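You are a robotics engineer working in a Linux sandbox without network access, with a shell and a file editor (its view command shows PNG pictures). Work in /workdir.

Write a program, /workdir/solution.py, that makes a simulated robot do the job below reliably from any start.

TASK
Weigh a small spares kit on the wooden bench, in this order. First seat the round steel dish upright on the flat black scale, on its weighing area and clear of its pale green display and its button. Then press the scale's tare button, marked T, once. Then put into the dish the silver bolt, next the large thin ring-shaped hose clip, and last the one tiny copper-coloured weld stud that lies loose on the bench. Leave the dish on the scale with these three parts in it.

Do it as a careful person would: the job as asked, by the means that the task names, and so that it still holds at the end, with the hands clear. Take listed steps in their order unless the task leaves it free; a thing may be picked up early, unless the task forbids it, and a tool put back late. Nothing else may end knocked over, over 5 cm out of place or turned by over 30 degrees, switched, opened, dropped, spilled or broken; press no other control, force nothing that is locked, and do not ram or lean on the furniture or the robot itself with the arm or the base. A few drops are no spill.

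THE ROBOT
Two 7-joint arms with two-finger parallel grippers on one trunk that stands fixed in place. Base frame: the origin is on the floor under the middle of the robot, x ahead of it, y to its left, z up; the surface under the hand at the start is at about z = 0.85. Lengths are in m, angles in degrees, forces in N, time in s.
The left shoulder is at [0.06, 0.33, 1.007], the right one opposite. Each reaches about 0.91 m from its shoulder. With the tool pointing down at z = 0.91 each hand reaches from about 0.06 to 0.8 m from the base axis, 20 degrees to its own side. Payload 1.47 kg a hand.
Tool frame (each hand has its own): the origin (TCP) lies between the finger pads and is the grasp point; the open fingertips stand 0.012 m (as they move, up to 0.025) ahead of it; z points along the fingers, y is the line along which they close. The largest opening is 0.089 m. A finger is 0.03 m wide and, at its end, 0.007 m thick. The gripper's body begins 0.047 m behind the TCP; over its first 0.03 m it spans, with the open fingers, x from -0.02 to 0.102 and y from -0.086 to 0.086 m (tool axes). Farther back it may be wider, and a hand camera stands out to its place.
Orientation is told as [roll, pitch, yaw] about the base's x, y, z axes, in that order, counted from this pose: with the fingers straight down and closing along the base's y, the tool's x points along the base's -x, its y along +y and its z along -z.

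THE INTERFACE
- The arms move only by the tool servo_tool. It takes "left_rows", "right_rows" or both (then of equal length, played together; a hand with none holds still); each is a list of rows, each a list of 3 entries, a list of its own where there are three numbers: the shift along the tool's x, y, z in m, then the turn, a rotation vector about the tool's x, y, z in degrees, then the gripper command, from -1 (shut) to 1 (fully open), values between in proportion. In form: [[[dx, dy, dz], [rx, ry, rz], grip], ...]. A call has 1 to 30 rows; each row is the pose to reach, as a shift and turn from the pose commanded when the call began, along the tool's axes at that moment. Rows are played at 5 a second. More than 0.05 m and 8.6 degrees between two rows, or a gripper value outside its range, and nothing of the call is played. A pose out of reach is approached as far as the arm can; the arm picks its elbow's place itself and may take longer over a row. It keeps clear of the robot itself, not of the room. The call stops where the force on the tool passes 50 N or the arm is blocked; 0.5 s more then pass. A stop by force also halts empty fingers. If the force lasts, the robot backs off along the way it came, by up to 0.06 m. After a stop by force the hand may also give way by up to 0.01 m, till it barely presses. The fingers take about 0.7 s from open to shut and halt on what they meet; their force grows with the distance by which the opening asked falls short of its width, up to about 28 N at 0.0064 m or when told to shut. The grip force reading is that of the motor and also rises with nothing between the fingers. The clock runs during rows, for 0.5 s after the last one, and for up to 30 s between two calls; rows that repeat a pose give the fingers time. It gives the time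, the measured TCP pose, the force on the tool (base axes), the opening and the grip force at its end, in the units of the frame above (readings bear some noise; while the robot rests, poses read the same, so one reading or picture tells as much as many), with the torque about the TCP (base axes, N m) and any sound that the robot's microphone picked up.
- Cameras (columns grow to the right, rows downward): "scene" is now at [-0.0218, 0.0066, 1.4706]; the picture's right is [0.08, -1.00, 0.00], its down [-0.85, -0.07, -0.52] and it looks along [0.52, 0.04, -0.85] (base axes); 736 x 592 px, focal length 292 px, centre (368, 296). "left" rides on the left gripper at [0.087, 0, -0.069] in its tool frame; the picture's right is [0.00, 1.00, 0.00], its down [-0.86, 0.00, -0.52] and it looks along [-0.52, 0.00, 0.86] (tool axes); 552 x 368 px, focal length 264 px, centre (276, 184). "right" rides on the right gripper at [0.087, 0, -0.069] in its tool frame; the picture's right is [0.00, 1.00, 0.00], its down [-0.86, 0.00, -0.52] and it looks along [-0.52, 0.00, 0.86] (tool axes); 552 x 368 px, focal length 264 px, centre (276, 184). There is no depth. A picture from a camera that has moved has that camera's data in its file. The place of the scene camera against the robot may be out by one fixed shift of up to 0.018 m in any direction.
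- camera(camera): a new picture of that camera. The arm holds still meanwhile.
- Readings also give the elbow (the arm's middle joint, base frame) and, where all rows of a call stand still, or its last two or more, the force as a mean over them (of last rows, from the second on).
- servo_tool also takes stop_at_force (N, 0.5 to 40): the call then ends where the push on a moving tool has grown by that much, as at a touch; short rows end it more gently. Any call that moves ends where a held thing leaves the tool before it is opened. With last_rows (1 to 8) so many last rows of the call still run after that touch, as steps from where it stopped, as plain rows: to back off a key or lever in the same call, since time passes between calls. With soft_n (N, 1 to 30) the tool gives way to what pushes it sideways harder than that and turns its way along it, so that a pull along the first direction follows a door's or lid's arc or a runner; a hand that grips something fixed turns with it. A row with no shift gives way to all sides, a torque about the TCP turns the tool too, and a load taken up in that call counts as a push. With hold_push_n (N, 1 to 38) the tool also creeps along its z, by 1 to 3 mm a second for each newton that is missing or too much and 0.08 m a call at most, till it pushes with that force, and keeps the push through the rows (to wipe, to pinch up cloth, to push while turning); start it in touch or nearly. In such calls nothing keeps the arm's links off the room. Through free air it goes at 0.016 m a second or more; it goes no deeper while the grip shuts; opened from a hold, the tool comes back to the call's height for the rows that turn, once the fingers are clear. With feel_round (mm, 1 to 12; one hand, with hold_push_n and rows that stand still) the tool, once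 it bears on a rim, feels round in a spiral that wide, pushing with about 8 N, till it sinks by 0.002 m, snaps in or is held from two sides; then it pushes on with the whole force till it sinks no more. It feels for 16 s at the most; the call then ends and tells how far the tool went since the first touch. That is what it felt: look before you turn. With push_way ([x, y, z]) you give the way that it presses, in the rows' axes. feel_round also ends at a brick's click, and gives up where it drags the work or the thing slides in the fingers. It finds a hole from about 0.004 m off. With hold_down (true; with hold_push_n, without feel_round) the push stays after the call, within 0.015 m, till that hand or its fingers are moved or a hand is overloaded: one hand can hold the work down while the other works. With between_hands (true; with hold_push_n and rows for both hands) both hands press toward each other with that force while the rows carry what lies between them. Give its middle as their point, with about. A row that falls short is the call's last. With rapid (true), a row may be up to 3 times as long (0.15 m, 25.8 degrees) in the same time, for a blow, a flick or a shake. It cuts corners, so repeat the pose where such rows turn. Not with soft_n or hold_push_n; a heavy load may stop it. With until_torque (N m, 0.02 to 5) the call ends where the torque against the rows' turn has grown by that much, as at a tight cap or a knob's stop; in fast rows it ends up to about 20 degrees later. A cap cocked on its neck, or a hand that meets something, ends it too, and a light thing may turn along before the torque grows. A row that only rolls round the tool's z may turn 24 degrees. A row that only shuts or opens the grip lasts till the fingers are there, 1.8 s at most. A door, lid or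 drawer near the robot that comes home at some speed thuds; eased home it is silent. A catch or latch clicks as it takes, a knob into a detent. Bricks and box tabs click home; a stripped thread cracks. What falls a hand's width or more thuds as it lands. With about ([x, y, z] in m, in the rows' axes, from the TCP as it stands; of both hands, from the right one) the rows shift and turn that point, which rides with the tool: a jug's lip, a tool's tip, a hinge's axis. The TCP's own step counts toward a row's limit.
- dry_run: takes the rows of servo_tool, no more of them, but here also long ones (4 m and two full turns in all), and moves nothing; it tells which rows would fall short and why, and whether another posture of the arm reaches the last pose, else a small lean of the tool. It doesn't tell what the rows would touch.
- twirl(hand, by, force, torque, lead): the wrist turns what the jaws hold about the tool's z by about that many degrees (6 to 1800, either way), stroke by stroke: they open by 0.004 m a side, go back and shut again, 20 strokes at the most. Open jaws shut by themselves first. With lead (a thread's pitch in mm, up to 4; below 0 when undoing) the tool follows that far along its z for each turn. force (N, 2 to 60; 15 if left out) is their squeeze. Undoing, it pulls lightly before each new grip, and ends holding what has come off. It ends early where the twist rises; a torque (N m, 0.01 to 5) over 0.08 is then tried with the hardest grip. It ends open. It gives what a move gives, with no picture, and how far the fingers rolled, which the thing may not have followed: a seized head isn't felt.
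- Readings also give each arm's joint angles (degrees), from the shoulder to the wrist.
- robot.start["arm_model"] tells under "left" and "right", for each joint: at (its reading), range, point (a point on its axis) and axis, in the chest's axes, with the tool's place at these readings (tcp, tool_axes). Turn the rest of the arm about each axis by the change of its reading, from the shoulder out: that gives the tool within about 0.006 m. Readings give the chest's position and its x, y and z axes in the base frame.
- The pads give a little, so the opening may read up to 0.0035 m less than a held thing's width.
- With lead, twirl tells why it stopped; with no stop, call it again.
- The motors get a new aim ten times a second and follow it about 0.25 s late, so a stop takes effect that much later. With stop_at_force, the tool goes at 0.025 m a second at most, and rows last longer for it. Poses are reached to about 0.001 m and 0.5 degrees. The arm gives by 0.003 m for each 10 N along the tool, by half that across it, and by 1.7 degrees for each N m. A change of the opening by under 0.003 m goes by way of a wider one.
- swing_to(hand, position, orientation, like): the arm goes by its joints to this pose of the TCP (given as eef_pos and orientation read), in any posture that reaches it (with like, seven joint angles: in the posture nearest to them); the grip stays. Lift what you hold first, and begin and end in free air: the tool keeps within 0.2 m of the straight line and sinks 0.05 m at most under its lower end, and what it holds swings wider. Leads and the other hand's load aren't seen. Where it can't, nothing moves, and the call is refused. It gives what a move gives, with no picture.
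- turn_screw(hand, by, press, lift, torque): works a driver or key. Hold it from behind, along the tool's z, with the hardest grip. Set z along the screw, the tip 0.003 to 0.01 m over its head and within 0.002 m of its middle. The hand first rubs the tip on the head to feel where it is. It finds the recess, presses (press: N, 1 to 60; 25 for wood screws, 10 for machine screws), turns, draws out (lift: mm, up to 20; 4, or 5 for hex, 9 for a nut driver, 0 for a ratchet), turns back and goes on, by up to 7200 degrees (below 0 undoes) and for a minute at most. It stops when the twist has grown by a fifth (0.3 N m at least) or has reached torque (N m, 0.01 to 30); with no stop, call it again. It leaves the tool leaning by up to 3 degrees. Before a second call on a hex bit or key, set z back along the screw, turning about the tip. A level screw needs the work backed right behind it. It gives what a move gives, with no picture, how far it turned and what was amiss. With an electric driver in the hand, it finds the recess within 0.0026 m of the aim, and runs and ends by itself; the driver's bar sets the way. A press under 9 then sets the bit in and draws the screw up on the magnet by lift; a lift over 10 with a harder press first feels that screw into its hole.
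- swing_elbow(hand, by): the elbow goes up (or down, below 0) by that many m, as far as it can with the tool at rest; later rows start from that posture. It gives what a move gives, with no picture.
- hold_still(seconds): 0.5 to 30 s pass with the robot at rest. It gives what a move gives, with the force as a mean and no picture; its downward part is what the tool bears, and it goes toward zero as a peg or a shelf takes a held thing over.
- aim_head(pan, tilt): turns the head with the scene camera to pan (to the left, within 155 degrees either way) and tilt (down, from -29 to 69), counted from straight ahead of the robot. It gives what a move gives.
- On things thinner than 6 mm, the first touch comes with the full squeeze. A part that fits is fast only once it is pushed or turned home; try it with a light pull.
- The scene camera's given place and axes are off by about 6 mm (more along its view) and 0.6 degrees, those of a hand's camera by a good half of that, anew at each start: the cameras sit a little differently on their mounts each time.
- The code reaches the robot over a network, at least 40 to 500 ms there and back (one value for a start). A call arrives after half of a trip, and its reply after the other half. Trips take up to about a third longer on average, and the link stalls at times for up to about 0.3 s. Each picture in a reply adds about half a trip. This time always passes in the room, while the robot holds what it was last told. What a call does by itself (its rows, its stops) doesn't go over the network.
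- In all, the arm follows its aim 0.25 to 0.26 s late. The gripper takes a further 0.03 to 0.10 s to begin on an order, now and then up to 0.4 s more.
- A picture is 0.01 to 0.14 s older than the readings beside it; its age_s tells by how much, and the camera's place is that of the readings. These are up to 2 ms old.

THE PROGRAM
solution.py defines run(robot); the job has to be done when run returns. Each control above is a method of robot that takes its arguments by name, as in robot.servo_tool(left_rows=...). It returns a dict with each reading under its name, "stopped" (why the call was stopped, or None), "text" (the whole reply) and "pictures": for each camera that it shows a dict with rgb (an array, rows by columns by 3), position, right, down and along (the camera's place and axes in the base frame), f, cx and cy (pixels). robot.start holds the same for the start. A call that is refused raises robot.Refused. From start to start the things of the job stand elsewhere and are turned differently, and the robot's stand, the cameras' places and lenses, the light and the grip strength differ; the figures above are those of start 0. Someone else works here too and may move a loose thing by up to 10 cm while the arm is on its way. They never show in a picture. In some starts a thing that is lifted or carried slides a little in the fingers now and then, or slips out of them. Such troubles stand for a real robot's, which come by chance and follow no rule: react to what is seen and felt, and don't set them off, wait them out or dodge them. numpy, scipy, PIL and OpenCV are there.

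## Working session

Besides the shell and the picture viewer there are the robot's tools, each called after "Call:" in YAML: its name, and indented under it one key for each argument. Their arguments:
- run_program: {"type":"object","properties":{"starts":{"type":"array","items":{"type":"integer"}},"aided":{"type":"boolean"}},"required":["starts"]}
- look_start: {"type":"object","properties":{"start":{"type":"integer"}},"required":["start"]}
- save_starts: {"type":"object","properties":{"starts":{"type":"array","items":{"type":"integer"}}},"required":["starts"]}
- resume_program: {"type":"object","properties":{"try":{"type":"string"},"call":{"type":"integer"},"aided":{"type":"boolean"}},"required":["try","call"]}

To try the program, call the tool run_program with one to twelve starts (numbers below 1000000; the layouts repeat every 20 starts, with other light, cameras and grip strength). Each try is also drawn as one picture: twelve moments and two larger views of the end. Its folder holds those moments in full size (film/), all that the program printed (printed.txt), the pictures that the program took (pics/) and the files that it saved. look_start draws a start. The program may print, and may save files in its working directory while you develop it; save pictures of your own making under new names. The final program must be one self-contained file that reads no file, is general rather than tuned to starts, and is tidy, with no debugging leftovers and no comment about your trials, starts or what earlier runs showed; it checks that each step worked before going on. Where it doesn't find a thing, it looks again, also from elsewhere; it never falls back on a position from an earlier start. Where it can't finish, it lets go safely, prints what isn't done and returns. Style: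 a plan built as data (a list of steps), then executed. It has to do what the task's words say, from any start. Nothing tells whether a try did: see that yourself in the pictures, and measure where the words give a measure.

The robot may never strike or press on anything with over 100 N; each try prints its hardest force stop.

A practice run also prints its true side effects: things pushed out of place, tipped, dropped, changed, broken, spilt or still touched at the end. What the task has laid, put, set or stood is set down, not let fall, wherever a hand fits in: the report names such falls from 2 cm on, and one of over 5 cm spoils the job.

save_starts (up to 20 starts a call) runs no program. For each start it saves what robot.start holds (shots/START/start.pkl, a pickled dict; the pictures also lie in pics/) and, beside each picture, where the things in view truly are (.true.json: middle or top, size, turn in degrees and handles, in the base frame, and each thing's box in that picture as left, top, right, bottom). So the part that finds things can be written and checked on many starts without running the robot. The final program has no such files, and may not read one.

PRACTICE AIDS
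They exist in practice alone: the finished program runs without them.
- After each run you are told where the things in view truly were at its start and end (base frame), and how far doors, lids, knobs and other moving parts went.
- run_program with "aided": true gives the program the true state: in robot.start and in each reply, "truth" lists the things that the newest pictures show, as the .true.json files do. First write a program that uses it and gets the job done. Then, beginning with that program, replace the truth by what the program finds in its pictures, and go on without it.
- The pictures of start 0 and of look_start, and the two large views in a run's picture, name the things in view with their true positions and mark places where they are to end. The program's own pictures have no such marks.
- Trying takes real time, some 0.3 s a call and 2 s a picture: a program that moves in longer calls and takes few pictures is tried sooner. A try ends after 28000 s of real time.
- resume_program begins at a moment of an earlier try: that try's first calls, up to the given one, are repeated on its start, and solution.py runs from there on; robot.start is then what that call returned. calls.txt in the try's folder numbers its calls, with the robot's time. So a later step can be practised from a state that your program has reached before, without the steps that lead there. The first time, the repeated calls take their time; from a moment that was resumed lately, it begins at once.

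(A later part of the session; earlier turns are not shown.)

View /tmp/h.png

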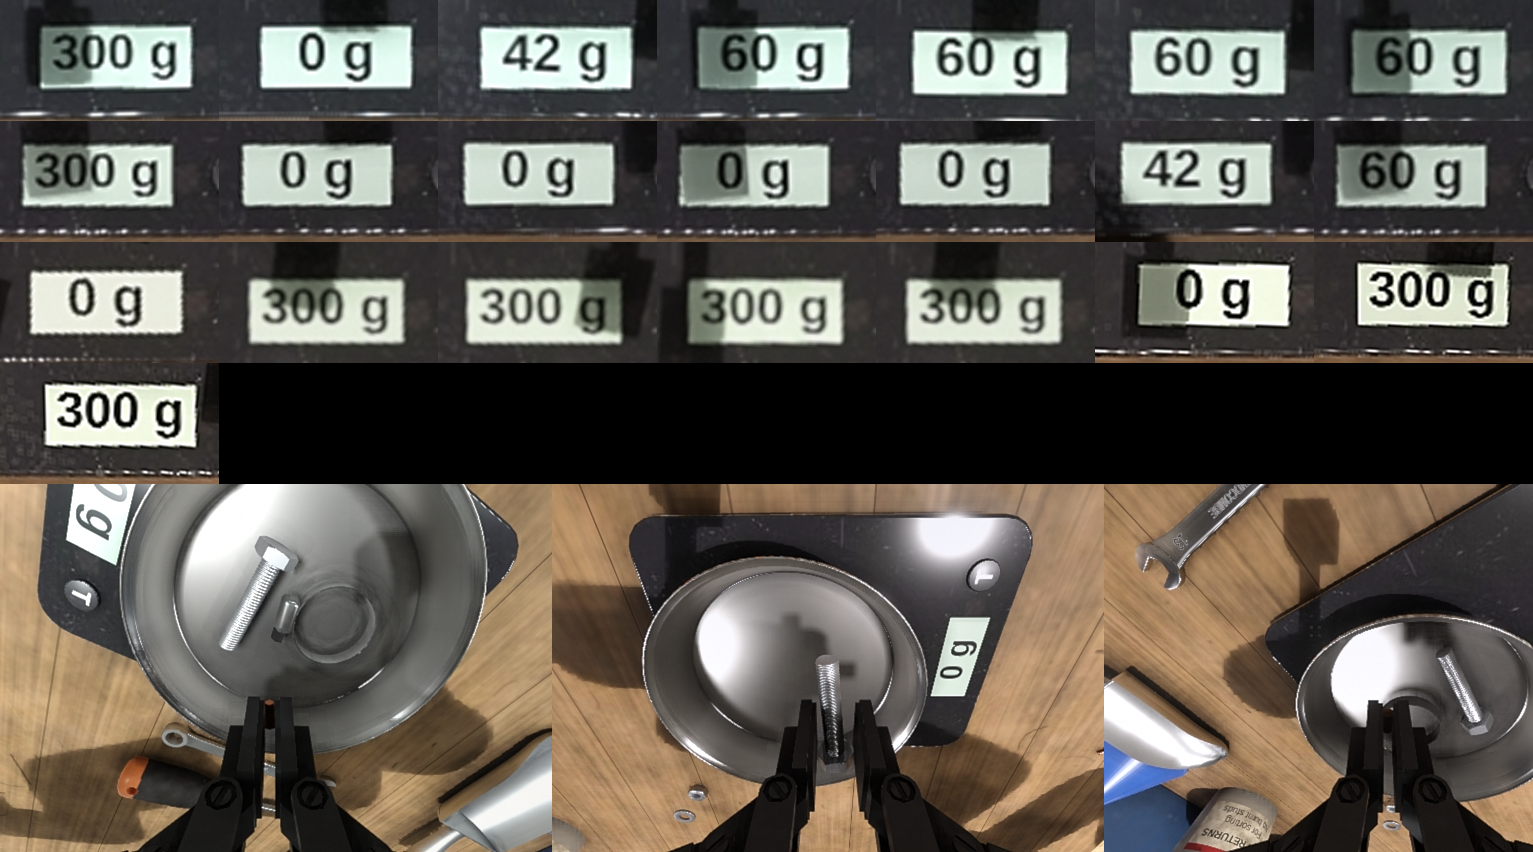

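```bash
cd /workdir && cat build.sh && cat dev/p1_head.py dev/p2_vision.py
```

```text
#!/bin/bash
cd /workdir; cat dev/p1_head.py dev/p2_vision.py dev/p3_motion.py dev/p4_job.py > dev/final.py
if [ "$1" = final ]; then cp dev/final.py solution.py; else cat dev/final.py dev/spy.py > solution.py; fi
python3 -c "import solution" && wc -l solution.py
"""Weigh a spares kit: seat the dish on the scale, tare, then add the bolt, the hose clip and the weld stud.

Lengths are in m and angles in degrees, in the robot's base frame. Things are found in the hand
cameras' pictures, by laying a picture flat on the plane of the thing and matching its shape there.
"""
import re
from collections import namedtuple
from contextlib import suppress
from copy import copy
from itertools import cycle, product

import cv2
import numpy as np
from scipy.spatial.transform import Rotation

BENCH = 0.85
WORK_AREA = np.array([[0.24, -0.56], [0.84, 0.50]])

# The scale's own frame has its origin in the middle of the display and x toward the weighing area.
SCALE_TOP = BENCH + 0.018
BUTTON_TOP = SCALE_TOP + 0.003
PAN, BUTTON = np.array([0.104, 0.0]), np.array([0.0, -0.055])
DISPLAY_HALF = np.array([0.0125, 0.0305])

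DISH_RADIUS, DISH_HEIGHT, DISH_FLOOR = 0.0735, 0.042, 0.014
DISH_WALL_SLOPE = 21.0
CLIP_RADIUS = 0.0205

FULL_OPENING = 0.089
FINGER_HALF_WIDTH, FINGER_THICKNESS = 0.015, 0.007


# ---------------------------------------------------------------- geometry

def unit(angle):
    return np.array([np.cos(np.radians(angle)), np.sin(np.radians(angle))])


def bearing(vector):
    return np.degrees(np.arctan2(vector[1], vector[0]))


def wrap(angle, period=360.0):
    return (angle + period / 2) % period - period / 2


def distance(a, b):
    return float(np.hypot(a[0] - b[0], a[1] - b[1]))


def ramp(values, low, high):
    return np.clip((values - low) / (high - low), 0, 1)


def box(a, b, half, centre=(0.0, 0.0), corner=0.0):
    """Signed distance of the points (a, b) from a rounded rectangle, negative inside."""
    da, db = np.abs(a - centre[0]) - half[0] + corner, np.abs(b - centre[1]) - half[1] + corner
    return np.hypot(np.maximum(da, 0), np.maximum(db, 0)) + np.minimum(np.maximum(da, db), 0) - corner


def scale_outline(a, b):
    """Signed distance from the scale's outline, in the scale's frame."""
    return box(a, b, (0.110, 0.084), (0.086, 0.0), corner=0.020)


def fingertip_reach(opening):
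    """How far the fingertips stand ahead of the TCP."""
    return float(np.interp(opening, [0.0, 0.02, 0.04, 0.06, 0.075, FULL_OPENING],
                           [0.0243, 0.0254, 0.0242, 0.0211, 0.0172, 0.0122]))


class Sighting(namedtuple("Sighting", "xy yaw score base")):
    """Where a thing was seen, how it is turned, how well it matched and the height it stands on."""

    def point(self, local):
        return self.xy + local[0] * unit(self.yaw) + local[1] * unit(self.yaw + 90)

    def local(self, x, y):
        dx, dy = x - self.xy[0], y - self.xy[1]
        cos, sin = unit(self.yaw)
        return cos * dx + sin * dy, cos * dy - sin * dx


# ---------------------------------------------------------------- pictures

HAND_CAMERA = {"position": np.array([0.087, 0.0, -0.069]), "right": np.array([0.0, 1.0, 0.0]),
               "down": np.array([-0.856, 0.0, -0.517]), "along": np.array([-0.517, 0.0, 0.856])}


def project(camera, points):
    """Column, row and depth of points in a camera's picture."""
    offsets = points - camera["position"]
    depth = offsets @ camera["along"]
    zoom = camera["f"] / np.maximum(depth, 1e-3)
    return (camera["cx"] - 0.5 + zoom * (offsets @ camera["right"]),
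            camera["cy"] - 0.5 + zoom * (offsets @ camera["down"]), depth)


class View:
    """A hand camera's picture, with maps of how each pixel's colour differs from the bench's wood."""

    def __init__(self, picture, opening):
        self.camera = picture
        self.rgb = np.asarray(picture["rgb"], np.float32)
        self.seen = self.past_fingers(opening)
        logs = np.log(cv2.GaussianBlur(self.rgb, (0, 0), 0.6) + 8)
        red_green, green_blue = logs[..., 0] - logs[..., 1], logs[..., 1] - logs[..., 2]
        warmth = red_green + green_blue
        wood = self.wood_pixels(warmth)
        grey = 1 - warmth / max(np.median(warmth[wood]), 0.2)
        red = red_green - green_blue * np.median(red_green[wood]) / max(np.median(green_blue[wood]), 0.1)
        light = logs[..., 1] - np.percentile(logs[..., 1][wood], 75)
        self.maps = {"grey": grey, "red": red, "light": light}

    def past_fingers(self, opening):
        seen = np.ones(self.rgb.shape[:2], np.uint8)
        outline = [(-0.002, 0.002), (0.010, 0.002), (-0.002, -0.06), (0.04, -0.065)]
        for side in (1, -1):
            corners = np.array([(x, side * (opening / 2 + y), fingertip_reach(opening) + z)
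                                for x in (-0.018, 0.018) for y, z in outline])
            columns, rows, _ = project({**self.camera, **HAND_CAMERA}, corners)
            cv2.fillConvexPoly(seen, cv2.convexHull(np.c_[columns, rows].astype(np.int32)), 0)
        return seen

    def wood_pixels(self, warmth):
        """Rows and columns of a sample of the warm-coloured pixels that show the middle of the bench."""
        sheet = Sheet(self, (0.6, 0.0), (0.22, 0.45), 0.004, BENCH)
        rows, columns = (np.round(index[sheet.seen]).astype(int) for index in (sheet.rows, sheet.columns))
        warm = warmth[rows, columns] > 0.22
        if warm.sum() < 100:
            return np.nonzero(warmth >= np.percentile(warmth, 80))
        return rows[warm], columns[warm]

    def points(self, height):
        """For each pixel, the x and y at which its ray meets a level plane."""
        camera = self.camera
        rows, columns = np.indices(self.seen.shape) + 0.5
        rays = (camera["f"] * camera["along"] + (columns - camera["cx"])[..., None] * camera["right"]
                + (rows - camera["cy"])[..., None] * camera["down"])
        lengths = (height - camera["position"][2]) / np.minimum(rays[..., 2], -1e-3)
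        return (camera["position"][k] + lengths * rays[..., k] for k in (0, 1))

    def without(self, scale):
        """This view with the scale's black counting as bare bench, so that a part on or by it stands out."""
        black = np.any([scale_outline(*scale.local(*self.points(z))) < 0.004 for z in (BENCH, SCALE_TOP)], 0)
        if not black.any():
            return self
        lighter = ramp(self.maps["light"] - np.percentile(self.maps["light"][black], 20), 0.4, 0.9)
        other = copy(self)
        other.maps = {**self.maps, "grey": self.maps["grey"] * np.where(black, lighter, 1)}
        return other


class Sheet:
    """A view laid flat on a level plane. Rows run along the direction yaw, columns to the left of it."""

    def __init__(self, view, centre, half, cell, height, yaw=0.0):
        self.view, self.cell = view, cell
        a, b = np.meshgrid(*(np.arange(-round(h / cell), round(h / cell) + 1) * cell for h in half), indexing="ij")
        cos, sin = unit(yaw)
        self.x, self.y = centre[0] + cos * a - sin * b, centre[1] + sin * a + cos * b
        columns, rows, depth = project(view.camera, np.dstack([self.x, self.y, np.full(a.shape, height)]))
        self.columns, self.rows = columns.astype(np.float32), rows.astype(np.float32)
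        self.seen = (cv2.remap(view.seen, self.columns, self.rows, cv2.INTER_NEAREST) > 0) & (depth > 0.02)

    def sample(self, image):
        return cv2.remap(image.astype(np.float32), self.columns, self.rows, cv2.INTER_LINEAR,
                         borderMode=cv2.BORDER_REPLICATE)

    def raw(self, name):
        return self.sample(self.view.maps[name])

    def blur(self, image, sigma):
        return cv2.GaussianBlur(image, (0, 0), sigma / self.cell)

    def disc(self, radius):
        return cv2.getStructuringElement(cv2.MORPH_ELLIPSE, (2 * round(radius / self.cell) + 1,) * 2)

    def spread(self, patch, weights=None):
        """Middle, direction, length and width of a patch, taken as a rectangle."""
        points = np.c_[self.x[patch], self.y[patch]]
        variances, directions = np.linalg.eigh(np.cov(points.T, aweights=weights))
        width, length = np.sqrt(12 * np.abs(variances))
        return np.average(points, 0, weights), bearing(directions[:, 1]), length, width

    def layer(self, name):
        """Evidence from 0 to 1 for one kind of surface; 0.5 where the view shows nothing."""
        if name == "edge":
            return self.edges() * self.seen[..., None]
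        evidence = {"steel": lambda: ramp(self.raw("grey"), 0.3, 0.65),
                    "bare": lambda: ramp(self.raw("grey"), 0.65, 0.3) * ramp(self.raw("red"), 0.16, 0.08),
                    "plain": lambda: ramp(self.raw("grey"), 0.4, 0.2) * ramp(self.raw("grey"), -0.7, -0.45),
                    "bright": lambda: ramp(self.raw("light"), -0.6, -0.2),
                    "dark": lambda: ramp(self.raw("light"), -0.2, -0.6)}[name]()
        return np.where(self.seen, evidence, 0.5).astype(np.float32)

    def edges(self):
        """Edge strength from 0 to 1, as a vector at twice the angle of the edge's normal."""
        along = across = power = 0
        for name, gain in (("light", 1.0), ("grey", 2.0)):
            da, db = np.gradient(gain * self.raw(name), self.cell / 0.001)
            along, across, power = along + da * da - db * db, across + 2 * da * db, power + da * da + db * db
        along, across, power = (self.blur(image, 0.0008) for image in (along, across, power))
        return np.dstack([along, across]) / (power + 0.06 ** 2)[..., None]


# ---------------------------------------------------------------- shapes

# A stencil lists, for points (a, b) in a thing's own frame, which layer is expected where.
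# The band is how far to either side of an outline the evidence is gathered.

def between(values, low, high):
    return (values > low) & (values <= high)


def scale_stencil(a, b, band):
    front, display = np.where(a < 0.05, scale_outline(a, b), np.inf), box(a, b, DISPLAY_HALF)
    return [("steel", between(front, -band, 0)), ("bare", between(front, 0, band)),
            ("bright", between(display, -0.005, 0)), ("dark", between(display, 0, min(band, 0.01)))]


def dish_stencil(a, b, band):
    rim = np.hypot(a, b) - DISH_RADIUS
    return [("steel", rim < 0), ("steel", between(rim, -band, 0)), ("edge", np.abs(rim) < 0.001)]


def clip_stencil(a, b, band):
    ring = np.hypot(a, b) - CLIP_RADIUS
    housing = box(a, b, (0.0035, 0.009), (0.025, 0))
    return [("edge", (np.abs(ring) < 0.001) & (a < 0.017)), ("steel", housing < 0), ("bare", ring < -0.008),
            ("bare", between(ring, 0.004, 0.004 + band) & (housing > 0.008))]


class Shape(namedtuple("Shape", "stencil radius height cell yaw_step band least_score sure_score")):
    """A thing that is found by matching its stencil at the height of its top."""

    def match(self, view, base, centre, half, cell, yaws, band):
        """For each place in a window: its x and y, the best score there and the yaw that gave it."""
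        margin = int(np.ceil(self.radius / cell))
        sheet = Sheet(view, centre, [(round(h / cell) + margin) * cell for h in half], cell, base + self.height)
        x, y = np.mgrid[-margin:margin + 1, -margin:margin + 1] * cell
        normals = np.dstack([np.cos(2 * np.arctan2(y, x)), np.sin(2 * np.arctan2(y, x))])
        layers, scores = {}, []
        for yaw in yaws:
            cos, sin = unit(yaw)
            terms = []
            for name, mask in self.stencil(cos * x + sin * y, cos * y - sin * x, band):
                if name not in layers:
                    layers[name] = sheet.layer(name).astype(np.float32)
                weights = (normals * mask[..., None] if name == "edge" else mask) / mask.sum()
                terms.append(cv2.matchTemplate(layers[name], weights.astype(np.float32), cv2.TM_CCORR))
            scores.append((np.mean(terms, 0) + np.min(terms, 0)) / 2)
        inner = np.s_[margin:-margin, margin:-margin]
        return sheet.x[inner], sheet.y[inner], np.max(scores, 0) * sheet.seen[inner], yaws[np.argmax(scores, 0)]

    def find(self, view, near, reach, base):
        """Sightings on a plane, best first: a coarse search, then a fine fit at each peak."""
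        x, y, scores, yaws = self.match(view, base, *window(near, reach), self.cell,
                                        np.arange(0, 360, self.yaw_step), self.band)
        turns = np.linspace(-0.75, 0.75, 13) * self.yaw_step if self.yaw_step < 360 else np.zeros(1)
        found = []
        for peak in peaks(x, y, scores, self.least_score):
            fine_x, fine_y, fit, fine_yaws = self.match(view, base, (x[peak], y[peak]), (2.5 * self.cell,) * 2,
                                                        min(self.cell / 2, 0.001), yaws[peak] + turns, 0.004)
            best = np.unravel_index(fit.argmax(), fit.shape)
            found.append(Sighting(np.array([fine_x[best], fine_y[best]]), fine_yaws[best], scores[peak], base))
        return found


class SteelBar(namedtuple("SteelBar", "length width height least_score sure_score")):
    """A thing that is found as a slim steel patch of about its length and width, on bare ground."""

    def find(self, view, near, reach, base):
        centre, half = window(near, reach)
        sheet = Sheet(view, centre, half + 1.5 * self.length, 0.001, base + self.height)
        steel, bare = sheet.layer("steel"), sheet.layer("bare")
        solid = cv2.morphologyEx((bare < 0.5).astype(np.uint8), cv2.MORPH_CLOSE, sheet.disc(0.001))
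        bulky = cv2.morphologyEx(solid | ~sheet.seen, cv2.MORPH_OPEN, sheet.disc(0.016))
        slim = cv2.morphologyEx(solid & ~cv2.dilate(bulky, sheet.disc(0.002)), cv2.MORPH_OPEN, sheet.disc(0.001))
        _, labels, boxes, _ = cv2.connectedComponentsWithStats(slim)
        found = []
        for label in np.nonzero(between(boxes[:, 4] * sheet.cell ** 2 / (self.length * self.width), 0.3, 2.0))[0]:
            patch = labels == label
            xy, yaw, length, width = sheet.spread(patch)
            around = (cv2.dilate(patch.astype(np.uint8), sheet.disc(0.007)) > 0) & ~patch
            misfit = np.hypot(np.log(length / self.length) / 0.35, np.log(width / self.width) / 0.9)
            score = (np.exp(-misfit ** 2) * ramp(steel[patch].mean(), 0.3, 0.7) * ramp(bare[around].mean(), 0.5, 0.9)
                     * (1.0 if sheet.seen[around].all() else 0.55))
            if score >= self.least_score and np.all(np.abs(xy - centre) <= half):
                found.append(Sighting(xy, yaw, score, base))
        return found


class CopperSpeck(namedtuple("CopperSpeck", "height least_score sure_score")):
    """A thing that is found as a small blob, redder than the bare ground all round it."""

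    def find(self, view, near, reach, base):
        centre, half = window(near, reach)
        sheet = Sheet(view, centre, half + 0.02, 0.0008, base + self.height)
        red = sheet.raw("red")
        around = between(np.hypot(*np.mgrid[-22:23, -22:23]) * sheet.cell, 0.010, 0.017).astype(np.float32)
        core = sheet.blur(red, 0.0015)
        contrast = core - cv2.dilate(core * sheet.seen, around.astype(np.uint8))
        plain = cv2.filter2D(sheet.layer("plain"), -1, around / around.sum())
        scores = np.tanh(contrast / 0.06) * ramp(plain, 0.4, 1.0) * sheet.seen
        found = []
        for peak in peaks(sheet.x, sheet.y, scores, self.least_score):
            close = np.hypot(sheet.x - sheet.x[peak], sheet.y - sheet.y[peak]) < 0.012
            xy, yaw, _, _ = sheet.spread(close, np.maximum(red[close] - core[peak] + 0.65 * contrast[peak], 1e-9))
            found.append(Sighting(xy, yaw, scores[peak], base))
        return found


def window(near, reach):
    """Centre and half size of the part of the work area to search."""
    low, high = np.clip([np.subtract(near, reach), np.add(near, reach)], *WORK_AREA)
    return (low + high) / 2, (high - low) / 2


def peaks(x, y, scores, least, apart=0.03, most=4):
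    """Indices of the highest scores that lie well apart."""
    scores, found = scores.copy(), []
    while len(found) < most and scores.max() >= least:
        found.append(np.unravel_index(scores.argmax(), scores.shape))
        scores[np.hypot(x - x[found[-1]], y - y[found[-1]]) < apart] = -1
    return found


SCALE_SHAPE = Shape(scale_stencil, 0.112, SCALE_TOP - BENCH, 0.004, 8, 0.016, 0.62, 0.74)
DISH_SHAPE = Shape(dish_stencil, 0.076, DISH_HEIGHT, 0.0015, 360, 0.010, 0.56, 0.62)
BOLT_SHAPE = SteelBar(0.060, 0.011, 0.009, 0.3, 0.75)
CLIP_SHAPE = Shape(clip_stencil, 0.034, 0.011, 0.0012, 20, 0.006, 0.62, 0.74)
STUD_SHAPE = CopperSpeck(0.003, 0.3, 0.66)


# ---------------------------------------------------------------- the display

DIGITS = [".####. ..##.. .####. .####. ...##. ###### .####. ###### .####. .####.",
          "##..## ####.. ##..## ##..## ..###. ##.... ##..## ....## ##..## ##..##",
          "##..## ..##.. ....## ....## ..###. ##.... ##.... ...##. ##..## ##..##",
          "##..## ..##.. ...##. ..###. .#.##. #####. #####. ...##. .####. ##..##",
          "##..## ..##.. ..##.. ...### .#.##. ##..## ##..## ..##.. ##..## .#####",
          "##..## ..##.. .##... ....## #..##. ....## ##..## ..##.. ##..## ....##",
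          "##..## ..##.. ##.... ##..## ###### ##..## ##..## .##... ##..## ##..##",
          ".####. ###### ###### .####. ...##. .####. .####. .##... .####. .####."]
DIGIT_PIXELS = np.array([[[mark == "#" for mark in cells] for cells in row.split()] for row in DIGITS]).swapaxes(0, 1)


def fit_display(view, scale):
    """The scale placed exactly by its display's outline, or None if that is hidden or glared over."""
    sheet = Sheet(view, scale.xy, DISPLAY_HALF + 0.009, 0.0003, SCALE_TOP, scale.yaw)
    green = sheet.sample(view.rgb[..., 1])
    lit = (green > np.mean(np.percentile(green, [20, 85]))) & sheet.seen
    lit = cv2.morphologyEx(lit.astype(np.uint8), cv2.MORPH_OPEN, np.ones((3, 3), np.uint8))
    outlines, _ = cv2.findContours(lit, cv2.RETR_EXTERNAL, cv2.CHAIN_APPROX_NONE)
    if not outlines:
        return None
    inside = cv2.fillConvexPoly(np.zeros_like(lit), cv2.convexHull(max(outlines, key=cv2.contourArea)), 1) > 0
    xy, yaw, length, width = sheet.spread(inside)
    if np.abs([width, length] - 2 * DISPLAY_HALF).max() > 0.0024:
        return None
    return scale._replace(xy=xy, yaw=scale.yaw + wrap(yaw + 90 - scale.yaw, 180))


def read_display(view, scale):
    """The grams shown, or None if the marks before the unit are not clear digits."""
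    sheet = Sheet(view, scale.xy, DISPLAY_HALF - 0.0018, 0.0003, SCALE_TOP, scale.yaw + 180)
    green = sheet.sample(view.rgb[..., 1])
    paper = cv2.dilate(green, np.ones((25, 25), np.uint8))
    ink = 1 - green / paper
    ink /= np.percentile(ink, 97)
    boxes = cv2.connectedComponentsWithStats((ink > 0.6).astype(np.uint8))[2][1:]
    digits = ""
    for left, top, width, height, _ in sorted(b.tolist() for b in boxes if b[4] > 60)[:-1]:
        mark = cv2.resize(ink[top:top + height, left:left + width], (6, 8), interpolation=cv2.INTER_AREA)
        likeness = [np.corrcoef(mark.ravel(), pixels.ravel())[0, 1] for pixels in DIGIT_PIXELS]
        digits += "-" if width > height else str(np.argmax(likeness)) if max(likeness) > 0.6 else "?"
    return int(digits) if re.fullmatch(r"-?\d+", digits) else None
```

```bash
cd /workdir && cat dev/p3_motion.py
```

```text
# ---------------------------------------------------------------- the hands

# A pose is [x, y, z, yaw, lean x, lean y]: the place of the shut fingers' tips, the hand's turn about
# the vertical, and how far the fingers lean toward x and y. At yaw 0 they close along y.

NOSE = fingertip_reach(0.0)
WRIST = NOSE + 0.247
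TOOL_DOWN = np.diag([-1.0, 1.0, -1.0])
TRANSIT, LOOKOUT = BENCH + 0.168, BENCH + 0.22
LONGEST_STRETCH, EASY_STRETCH = 0.69, 0.47
EMPTY_WIDTH = 0.0015


class Setback(Exception):
    """Something did not go as planned; the step may be tried again."""


def pose(xy, z, yaw, lean=(0.0, 0.0)):
    return np.array([xy[0], xy[1], z, yaw, lean[0], lean[1]], float)


def tool_axes(p):
    turn = Rotation.from_rotvec([p[5], -p[4], 0], degrees=True) * Rotation.from_euler("z", p[3], degrees=True)
    return turn.as_matrix() @ TOOL_DOWN


def raised(p, by):
    return p + [0, 0, by, 0, 0, 0]


def at_height(p, z):
    return raised(p, z - p[2])


def backed(p, by):
    """The pose drawn back along the fingers."""
    return p - np.r_[by * tool_axes(p)[:, 2], 0, 0, 0]


class Hand:
    """One arm with its gripper and camera."""

    def __init__(self, robot, name, side):
        self.robot, self.name, self.side = robot, name, side
        self.shoulder = np.array([0.06, 0.33 * side, 1.007])
        self.opening, self.holding = FULL_OPENING, False
        # The yaw is counted on through whole turns, as the wrist's last joint is.
        place, joints = robot.start[f"{name}_eef_pos"], robot.start[f"{name}_joint angles"]
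        self.pose = pose(place, place[2], self.yaw_at(place, joints[6] + 180))
        self.update(robot.start)

    def update(self, reading):
        tool = Rotation.from_euler("xyz", reading[f"{self.name}_orientation"], degrees=True).as_matrix() @ TOOL_DOWN
        lean = np.degrees(np.arccos(np.clip(-tool[2, 2], -1, 1))) * unit(bearing(tool[:, 2]))
        yaw = -bearing(tool_axes(pose((0, 0), 0, 0, lean)).T @ tool[:, 0])
        self.pose = np.r_[reading[f"{self.name}_eef_pos"] + NOSE * tool[:, 2],
                          self.pose[3] + wrap(yaw - self.pose[3]), lean]
        self.width = reading[f"{self.name}_grip_width"]
        self.heard = reading.get("heard") or ""

    def heading(self, xy):
        return bearing(np.subtract(xy[:2], self.shoulder[:2]))

    def yaw_at(self, xy, turn):
        """The yaw at which the wrist is turned so far outward from the arm's heading."""
        return self.heading(xy) + self.side * turn

    def yaw_along(self, xy, direction):
        """Of the two yaws along a line, the one well within the wrist's range."""
        middle = self.yaw_at(xy, 118)
        return middle + wrap(direction - middle, 180)

    def stretch(self, p):
        return np.linalg.norm(backed(p, WRIST)[:3] - self.shoulder)

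    def strain(self, *poses):
        """A cost for how far poses lie from the middle of the arm's reach."""
        return max(((self.stretch(p) - EASY_STRETCH) / 0.3) ** 4 for p in poses)

    def eased(self, p, toward=None):
        """The pose, leaned outward as far as it takes to bring it within reach."""
        direction = unit(self.heading(p) if toward is None else toward)
        while self.stretch(p) > LONGEST_STRETCH and np.hypot(*p[4:]) < 24:
            p = p + np.r_[0, 0, 0, 0, 2 * direction]
        return p

    def path(self, goals, step, turn=7.5):
        poses, start = [], self.pose
        for goal in goals:
            change = goal - start
            count = int(max(np.linalg.norm(change[:3]) / step, np.hypot(change[3], np.hypot(*change[4:])) / turn)) + 1
            poses += [start + change * k / count for k in range(1, count + 1)]
            start = goal
        return poses

    def call(self, control, poses, **options):
        here, tcp = tool_axes(self.pose), backed(self.pose, NOSE)[:3]
        rows = [[(here.T @ (backed(p, NOSE)[:3] - tcp)).tolist(),
                 Rotation.from_matrix(here.T @ tool_axes(p)).as_rotvec(degrees=True).tolist(),
                 2 * min(self.opening / FULL_OPENING, 1.0) - 1] for p in poses]
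        try:
            return control(**{f"{self.name}_rows": rows}, **options)
        except self.robot.Refused as refusal:
            raise Setback(f"a move was refused: {refusal}") from refusal

    def reaches(self, *goals):
        return "every row is in reach" in self.call(self.robot.dry_run, self.path(goals, 1.0, 60))["text"]

    def play(self, poses, **options):
        """Play rows through the poses, and tell why they stopped early, if they did."""
        reading = self.call(self.robot.servo_tool, poses, **options)
        self.pose = poses[-1]
        self.update(reading)
        if self.holding and self.width < EMPTY_WIDTH:
            self.holding = False
            raise Setback("it slipped out of the fingers")
        return reading["stopped"]

    def move(self, *goals, step=0.035):
        poses = self.path(goals, step)
        for first in range(0, len(poses), 20):
            chunk = poses[first:first + 20]
            stopped = self.play(chunk)
            miss = self.pose - chunk[-1]
            if stopped or np.linalg.norm(miss[:3]) > 0.01 or np.linalg.norm(miss[3:]) > 3:
                raise Setback(stopped or "the arm fell short of a pose")

    def feel(self, goal, force=3.0):
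        """Go gently toward a pose, and tell whether something was touched on the way."""
        step = max(0.003, np.linalg.norm((goal - self.pose)[:3]) / 29)
        return bool(self.play(self.path([goal], step), stop_at_force=force))

    def grip(self, opening):
        self.opening, self.holding = opening, False
        self.play([self.pose])
        self.holding = opening == 0 and self.width >= EMPTY_WIDTH

    def travel(self, goal, opening):
        """Go to a pose at or over the transit height, rising to that height first."""
        rise = [self.eased(at_height(self.pose, TRANSIT))] if self.pose[2] < TRANSIT - 0.01 else []
        self.opening = opening
        self.move(*rise, self.eased(goal))

    def let_go(self):
        """Open a little and draw the fingers straight out."""
        if self.holding:
            self.grip(self.width + (0.020 if self.width < 0.0045 else 0.010))
        self.move(backed(self.pose, 0.05), step=0.02)

    def withdraw(self):
        """Set down whatever is held, right where it is, and get clear."""
        if self.holding:
            self.feel(at_height(self.pose, BENCH - 0.005))
        if self.pose[2] < TRANSIT - 0.05:
            self.let_go()

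    def park(self):
        place = (0.40, 0.45 * self.side)
        if distance(self.pose, place) > 0.02:
            self.travel(pose(place, LOOKOUT, self.yaw_at(place, 45)), FULL_OPENING)

    def look(self):
        return View(self.robot.camera(camera=self.name)["pictures"][self.name], self.width)
```

```bash
cd /workdir && cat dev/p4_job.py
```

```text
# ---------------------------------------------------------------- the things

# A grip: the hand's yaw against the part's, the width held, the hand's yaw in the dish, and a cost.
Grip = namedtuple("Grip", "turn width dish_yaw cost")
# The spot is where a part goes in the dish, from its middle, along the scale's axes.
Thing = namedtuple("Thing", "name shape grips spot", defaults=((), None))

SCALE = Thing("scale", SCALE_SHAPE)
DISH = Thing("dish", DISH_SHAPE)
BOLT = Thing("bolt", BOLT_SHAPE, (Grip(0, 0.010, 90, 0.0), Grip(90, 0.058, 15, 1.5)), (-0.026, 0.0))
CLIP = Thing("hose clip", CLIP_SHAPE, (Grip(0, 0.042, 20, 0.0), Grip(30, 0.042, 20, 0.2), Grip(-30, 0.042, 20, 0.2),
                                       Grip(90, 0.049, 20, 1.0)), (0.017, 0.008))
STUD = Thing("weld stud", STUD_SHAPE, (Grip(0, 0.006, 60, 0.0), Grip(90, 0.013, 60, 0.8)), (0.006, -0.033))

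LOOKOUTS = [(0.34, 0.18), (0.34, -0.18), (0.48, -0.36), (0.54, -0.12), (0.54, 0.14), (0.46, 0.34), (0.36, 0.0)]
SCALE_VIEWPOINTS = [(0.03, 0.0), (0.01, 0.03), (0.02, -0.04)]


def best(sightings):
    return max(sightings, key=lambda sighting: sighting.score, default=None)


class Cell:
    """The robot at the bench, and what it has seen so far."""

    def __init__(self, robot):
        self.hands = [Hand(robot, "left", 1), Hand(robot, "right", -1)]
        self.hand = self.hands[0]
        self.seen = {}
        self.overviews = []
        self.viewpoints = cycle(SCALE_VIEWPOINTS)
        self.search_turns = cycle([35, 100, 165])
        self.search_turn = next(self.search_turns)
        self.view = None
        self.grams = self.grams_before = None
        self.dish_offset = np.inf
        self.dropped = None
        self.clicked = False
        self.bumps = []

    @property
    def scale(self):
        return self.seen.get(SCALE)

    def use(self, hand):
        """Make a hand the working one, with the other out of its way."""
        for other in self.hands:
            if other is not hand:
                other.park()
        self.hand = hand
        return hand

    def look_at(self, xy, height=TRANSIT, turn=35):
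        """A view of a place from above, by the hand that suits it."""
        def viewpoint(hand):
            yaw = hand.yaw_at(xy, turn)
            return pose(xy - 0.02 * unit(yaw), height, yaw)

        hand = self.use(min(self.hands, key=lambda h: h.strain(viewpoint(h)) + 0.25 * (h is not self.hand)))
        hand.travel(viewpoint(hand), FULL_OPENING)
        self.view = hand.look()
        return self.view

    def find(self, thing, view, near=None, reach=0.32):
        """Sightings of a thing in a view, on the bench or, where it may be there, on the scale."""
        if near is None:
            near = view.camera["position"][:2] + 0.2 * view.camera["along"][:2]
        if thing is SCALE:
            return thing.shape.find(view, near, reach, BENCH)
        if thing is not DISH:
            view = view.without(self.scale)
        found = []
        for base in (BENCH, SCALE_TOP) if thing in (DISH, self.dropped) else (BENCH,):
            for sighting in thing.shape.find(view, near, reach, base):
                on_scale = scale_outline(*self.scale.local(*sighting.xy)) < 0.003
                in_dish = thing is not DISH and distance(sighting.xy, self.seen[DISH].xy) < DISH_RADIUS
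                if on_scale == (base == SCALE_TOP) and not in_dish:
                    found.append(sighting)
        return found

    def leads(self, thing):
        """Places where a thing may be: where it was last, then what the overviews show, then new overviews."""
        if thing in self.seen:
            yield self.seen[thing]
        yield from sorted((s for view in self.overviews[-4:] for s in self.find(thing, view)), key=lambda s: -s.score)
        for xy in LOOKOUTS:
            self.overviews.append(self.look_at(xy, LOOKOUT, self.search_turn))
            yield from sorted(self.find(thing, self.view), key=lambda s: -s.score)

    def locate(self, thing):
        """See a thing from close by. A doubtful match is taken only when no lead gives a sure one."""
        looked, matches = [], []
        for lead in self.leads(thing):
            while lead and all(distance(lead.xy, xy) > 0.03 for xy in looked):
                looked.append(lead.xy)
                lead = best(self.find(thing, self.look_at(lead.xy, turn=self.search_turn), lead.xy, 0.14))
                if lead and distance(lead.xy, looked[-1]) <= 0.03:
                    matches.append((lead, self.view))
            if any(match.score >= thing.shape.sure_score for match, _ in matches):
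                break
        else:
            self.search_turn = next(self.search_turns)
        if not matches:
            raise Setback(f"the {thing.name} is nowhere to be seen")
        self.seen[thing], self.view = max(matches, key=lambda match: match[0].score)
        return self.seen[thing]

    def survey(self):
        self.overviews = [self.look_at(xy, LOOKOUT) for xy in LOOKOUTS[:2]]

    def inspect_scale(self):
        """Fix the scale's place, read its display and measure how far the dish is from the pan's middle."""
        for _ in range(3 * len(SCALE_VIEWPOINTS)):
            known = self.scale or self.locate(SCALE)
            view = self.look_at(known.point(next(self.viewpoints)))
            rough = best(self.find(SCALE, view, known.xy, 0.03))
            if not rough:
                self.locate(SCALE)
            scale = rough and fit_display(view, rough)
            grams = scale and read_display(view, scale)
            if grams is not None:
                self.seen[SCALE], self.grams = scale, grams
                dish = best(DISH_SHAPE.find(view, scale.point(PAN), 0.03, SCALE_TOP))
                self.dish_offset = distance(dish.xy, scale.point(PAN)) if dish else np.inf
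                if dish:
                    self.seen[DISH] = dish
                return
        raise Setback("the scale's display cannot be read")

    def choose(self, options):
        """Of (cost, hand, poses, ...) options, the cheapest that its hand can reach and that has not hit anything."""
        def cost(option):
            grasp = option[2][1]
            return option[0] + sum(3.0 for bump in self.bumps
                                   if distance(bump, grasp) < 0.02 and abs(wrap(bump[3] - grasp[3], 180)) < 15)

        for option in sorted(options, key=cost):
            if self.use(option[1]).reaches(*option[2]):
                return option[1:]
        raise Setback("no hand reaches it")

    def descend(self, goal):
        """Lower the empty hand to a pose, giving up at the first touch."""
        if self.hand.feel(goal, force=4.0) and np.linalg.norm((self.hand.pose - goal)[:3]) > 0.004:
            self.bumps.append(goal)
            raise Setback("the hand met something on its way down")

    def look_again(self, thing, tolerance):
        """A last look from low down: how far the thing is from where it was seen."""
        before = self.seen[thing]
        now = best(self.find(thing, self.hand.look(), before.xy, 0.02))
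        if not now or distance(now.xy, before.xy) > tolerance:
            raise Setback(f"the {thing.name} is not where it was seen")
        return now.xy - before.xy


# ---------------------------------------------------------------- the steps

def rim_grasp(hand, centre, base, direction):
    """The pose that pinches the dish's wall in a direction from its middle, with the fingers along the wall."""
    xy = centre + 0.064 * unit(direction)
    return pose(xy, base + 0.022, hand.yaw_along(xy, direction + 90), -DISH_WALL_SLOPE * unit(direction))


def seat_dish(cell, tolerance):
    dish, pan = cell.locate(DISH), cell.scale.point(PAN)
    if dish.base == SCALE_TOP and distance(dish.xy, pan) < tolerance / 2:
        return
    options = []
    for hand, direction in product(cell.hands, range(170, 251, 10)):
        grasp, seat = rim_grasp(hand, dish.xy, dish.base, direction), rim_grasp(hand, pan, SCALE_TOP, direction)
        gap = scale_outline(*cell.scale.local(*(dish.xy + 0.09 * unit(direction))))
        cost = (hand.strain(grasp, raised(seat, 0.03)) + abs(wrap(direction - 180 - hand.heading(dish.xy))) / 200
                + 2 * (dish.base == BENCH) * ramp(gap, 0.03, 0.01) + 0.1 * (hand is not cell.hand))
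        options.append((cost, hand, [at_height(backed(grasp, 0.05), TRANSIT), grasp, seat]))
    hand, (over, grasp, seat) = cell.choose(options)

    hand.travel(over, opening=0.036)
    cell.descend(backed(grasp, 0.05))
    grasp[:2] += cell.look_again(DISH, 0.012)
    hand.move(backed(grasp, 0.04))
    cell.descend(grasp)
    hand.grip(0)
    if not EMPTY_WIDTH < hand.width < 0.012:
        raise Setback("the fingers missed the dish's wall")

    carry = seat[2] + 0.026
    try:
        hand.move(at_height(grasp, carry), step=0.01)
        hand.move(at_height(seat, carry), step=0.02)
        if not hand.feel(raised(seat, -0.01), force=2.5):
            raise Setback("the scale is not under the dish")
    finally:
        cell.seen[DISH] = dish._replace(xy=dish.xy + (hand.pose - grasp)[:2])
    hand.let_go()


def press_tare(cell):
    if cell.clicked:
        return
    button, hand = cell.scale.point(BUTTON), cell.hand
    touch = hand.eased(pose(button, BUTTON_TOP, hand.yaw_at(button, 35)))
    hand.travel(at_height(touch, TRANSIT), opening=0)
    hand.move(raised(touch, 0.06))
    cell.descend(raised(touch, 0.010))
    stroke = hand.path([raised(touch, -0.008)], 0.002)
    hand.play(stroke + [raised(stroke[-1], 0.01), raised(stroke[-1], 0.03)], stop_at_force=4, last_rows=2)
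    cell.clicked = "click" in hand.heard


def crowding(cell, sighting, grasp, opening):
    """The share of the ground under the open fingers that something else takes up."""
    view, shares = cell.view.without(cell.scale), []
    for side in (1, -1):
        middle = grasp[:2] + side * (opening / 2 + 0.007) * unit(grasp[3] + 90)
        sheet = Sheet(view, middle, (FINGER_HALF_WIDTH + 0.004, 0.008), 0.001, sighting.base + 0.005, grasp[3])
        a, b = cell.scale.local(sheet.x, sheet.y)
        barred = scale_outline(a, b) < 0.002 if sighting.base == BENCH else np.hypot(a - BUTTON[0], b - BUTTON[1]) < 0.012
        barred |= np.hypot(sheet.x - cell.seen[DISH].xy[0], sheet.y - cell.seen[DISH].xy[1]) < DISH_RADIUS + 0.004
        shares.append(np.mean(np.where(barred, 3.0, sheet.layer("bare") < 0.4)))
    return sum(shares)


def dish_pose(cell, hand, part, grip):
    """The pose that holds a part just over the dish's rim, above its spot."""
    xy = cell.scale._replace(xy=cell.seen[DISH].xy).point(part.spot)
    return hand.eased(pose(xy, SCALE_TOP + DISH_HEIGHT + 0.014, cell.scale.yaw + hand.side * grip.dish_yaw),
                      toward=cell.scale.yaw)


def route(cell, hand, grasp, over_dish):
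    """Low waypoints from a grasp to the dish, from its side, so that nothing passes over the scale's button."""
    a, b = cell.scale.local(*grasp[:2])
    flank = 0.12 * (np.sign(b) if abs(b) > 0.03 else hand.side)
    if distance(grasp, cell.seen[DISH].xy) < 0.14:
        return [hand.eased(at_height(grasp, over_dish[2])), over_dish]
    corner = [((min(a, -0.05), flank), BENCH + 0.04)] if abs(b) < 0.11 else []
    return [hand.eased(at_height(grasp, BENCH + 0.04)),
            *(hand.eased(pose(cell.scale.point(local), z, over_dish[3]))
              for local, z in corner + [((0.06, flank), over_dish[2])]), over_dish]


def pick_up(cell, part):
    """Take a part between the fingers; gives the grip and the way to the dish."""
    sighting = cell.locate(part)
    options = []
    for hand, grip, (margin, slide, cost) in product(cell.hands, part.grips, FINGER_PLACINGS):
        yaw = hand.yaw_along(sighting.xy, sighting.yaw + grip.turn)
        grasp = hand.eased(pose(sighting.xy + slide * unit(yaw), sighting.base, yaw))
        over_dish, opening = dish_pose(cell, hand, part, grip), grip.width + margin
        cost += (grip.cost + 10 * crowding(cell, sighting, grasp, opening) + hand.strain(grasp)
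                 + np.hypot(*over_dish[4:]) / 40 + 0.1 * (hand is not cell.hand))
        poses = [hand.eased(at_height(grasp, TRANSIT)), grasp, *route(cell, hand, grasp, over_dish)]
        options.append((cost, hand, poses, grip, opening))
    hand, (over, grasp, *way), grip, opening = cell.choose(options)

    hand.travel(over, opening)
    cell.descend(raised(grasp, 0.035))
    across = unit(grasp[3] + 90)
    grasp[:2] += across * (across @ cell.look_again(part, 0.016))
    hand.move(raised(grasp, 0.025))
    ground = grasp[2] + fingertip_reach(opening) - NOSE
    hand.feel(at_height(grasp, ground - 0.008))
    if hand.pose[2] > ground + 0.004 + opening * np.sin(np.radians(np.hypot(*grasp[4:]))) / 2:
        cell.bumps.append(grasp)
        raise Setback("a finger came down on something")
    # The fingertips swing forward as they shut.
    hand.move(raised(hand.pose, max(fingertip_reach(grip.width) - fingertip_reach(opening), 0) + 0.0006))
    hand.grip(0)
    if not grip.width / 2 < hand.width < grip.width + 0.01:
        raise Setback(f"the fingers did not close on the {part.name}")
    return grip, way


# How much wider than a part the fingers open, how far they stand off its middle along their width, and a cost.
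FINGER_PLACINGS = [(0.024, 0.0, 0.0), (0.024, 0.008, 0.3), (0.024, -0.008, 0.3),
                   (0.012, 0.0, 0.4), (0.012, 0.008, 0.7), (0.012, -0.008, 0.7)]


def add_part(cell, part):
    if not dish_is_seated(cell, SEAT_LIMIT):
        return seat_dish(cell, SEAT_AIM)
    grip, way = pick_up(cell, part)
    hand = cell.hand
    cell.dropped = part
    try:
        hand.move(way[0], step=0.012)
        hand.move(*way[1:], step=0.025)
        dish = best(DISH_SHAPE.find(hand.look(), cell.seen[DISH].xy, 0.015, SCALE_TOP))
        if not dish:
            hand.move(*way[-2::-1], step=0.025)
            raise Setback("the dish is not where it was seen")
        cell.seen[DISH] = dish
        floor = at_height(dish_pose(cell, hand, part, grip), SCALE_TOP + DISH_FLOOR)
        if not hand.feel(raised(floor, -0.008), force=2.5):
            raise Setback("the dish's floor was not felt")
    finally:
        cell.seen[part] = cell.seen[part]._replace(xy=hand.pose[:2])
    hand.move(raised(hand.pose, 0.001))
    hand.let_go()
    cell.dropped = None


def dish_is_seated(cell, tolerance):
    return cell.dish_offset < tolerance


def is_tared(cell):
    return cell.grams == 0


def part_is_in_dish(cell, part):
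    """The reading has gone up, and not from a dropped part that lies on the scale beside the dish."""
    beside = cell.dropped is part and any(sighting.base == SCALE_TOP and sighting.score >= part.shape.sure_score
                                          for sighting in cell.find(part, cell.view))
    return cell.grams > cell.grams_before and not beside


# ---------------------------------------------------------------- the plan

Step = namedtuple("Step", "words act is_done arguments")

SEAT_AIM, SEAT_LIMIT = 0.008, 0.012
TRIES = 8

PLAN = [
    Step("seat the dish on the scale", seat_dish, dish_is_seated, [SEAT_AIM]),
    Step("press the tare button", press_tare, is_tared, []),
    Step("put the bolt into the dish", add_part, part_is_in_dish, [BOLT]),
    Step("put the hose clip into the dish", add_part, part_is_in_dish, [CLIP]),
    Step("put the weld stud into the dish", add_part, part_is_in_dish, [STUD]),
    Step("leave the dish on the scale", seat_dish, dish_is_seated, [SEAT_LIMIT]),
]


def carry_out(cell, step):
    """Try a step until a look at the scale shows that it is done."""
    cell.grams_before = cell.grams
    for _ in range(TRIES):
        if step.is_done(cell, *step.arguments):
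            return
        try:
            step.act(cell, *step.arguments)
        except Setback as setback:
            print(f"{step.words}: {setback}")
            with suppress(Setback):
                cell.hand.withdraw()
        cell.inspect_scale()
    if not step.is_done(cell, *step.arguments):
        raise Setback(f"{TRIES} tries did not do it")


def run(robot):
    cell, to_do = Cell(robot), list(PLAN)
    try:
        cell.survey()
        cell.inspect_scale()
        while to_do:
            carry_out(cell, to_do[0])
            print(f"Done: {to_do.pop(0).words}; the scale reads {cell.grams} g")
    except Setback as setback:
        print(f"Stopped, as {setback}. Not done: {'; '.join(step.words for step in to_do)}")
    for hand in cell.hands:
        with suppress(Setback):
            hand.withdraw()
            hand.park()
```

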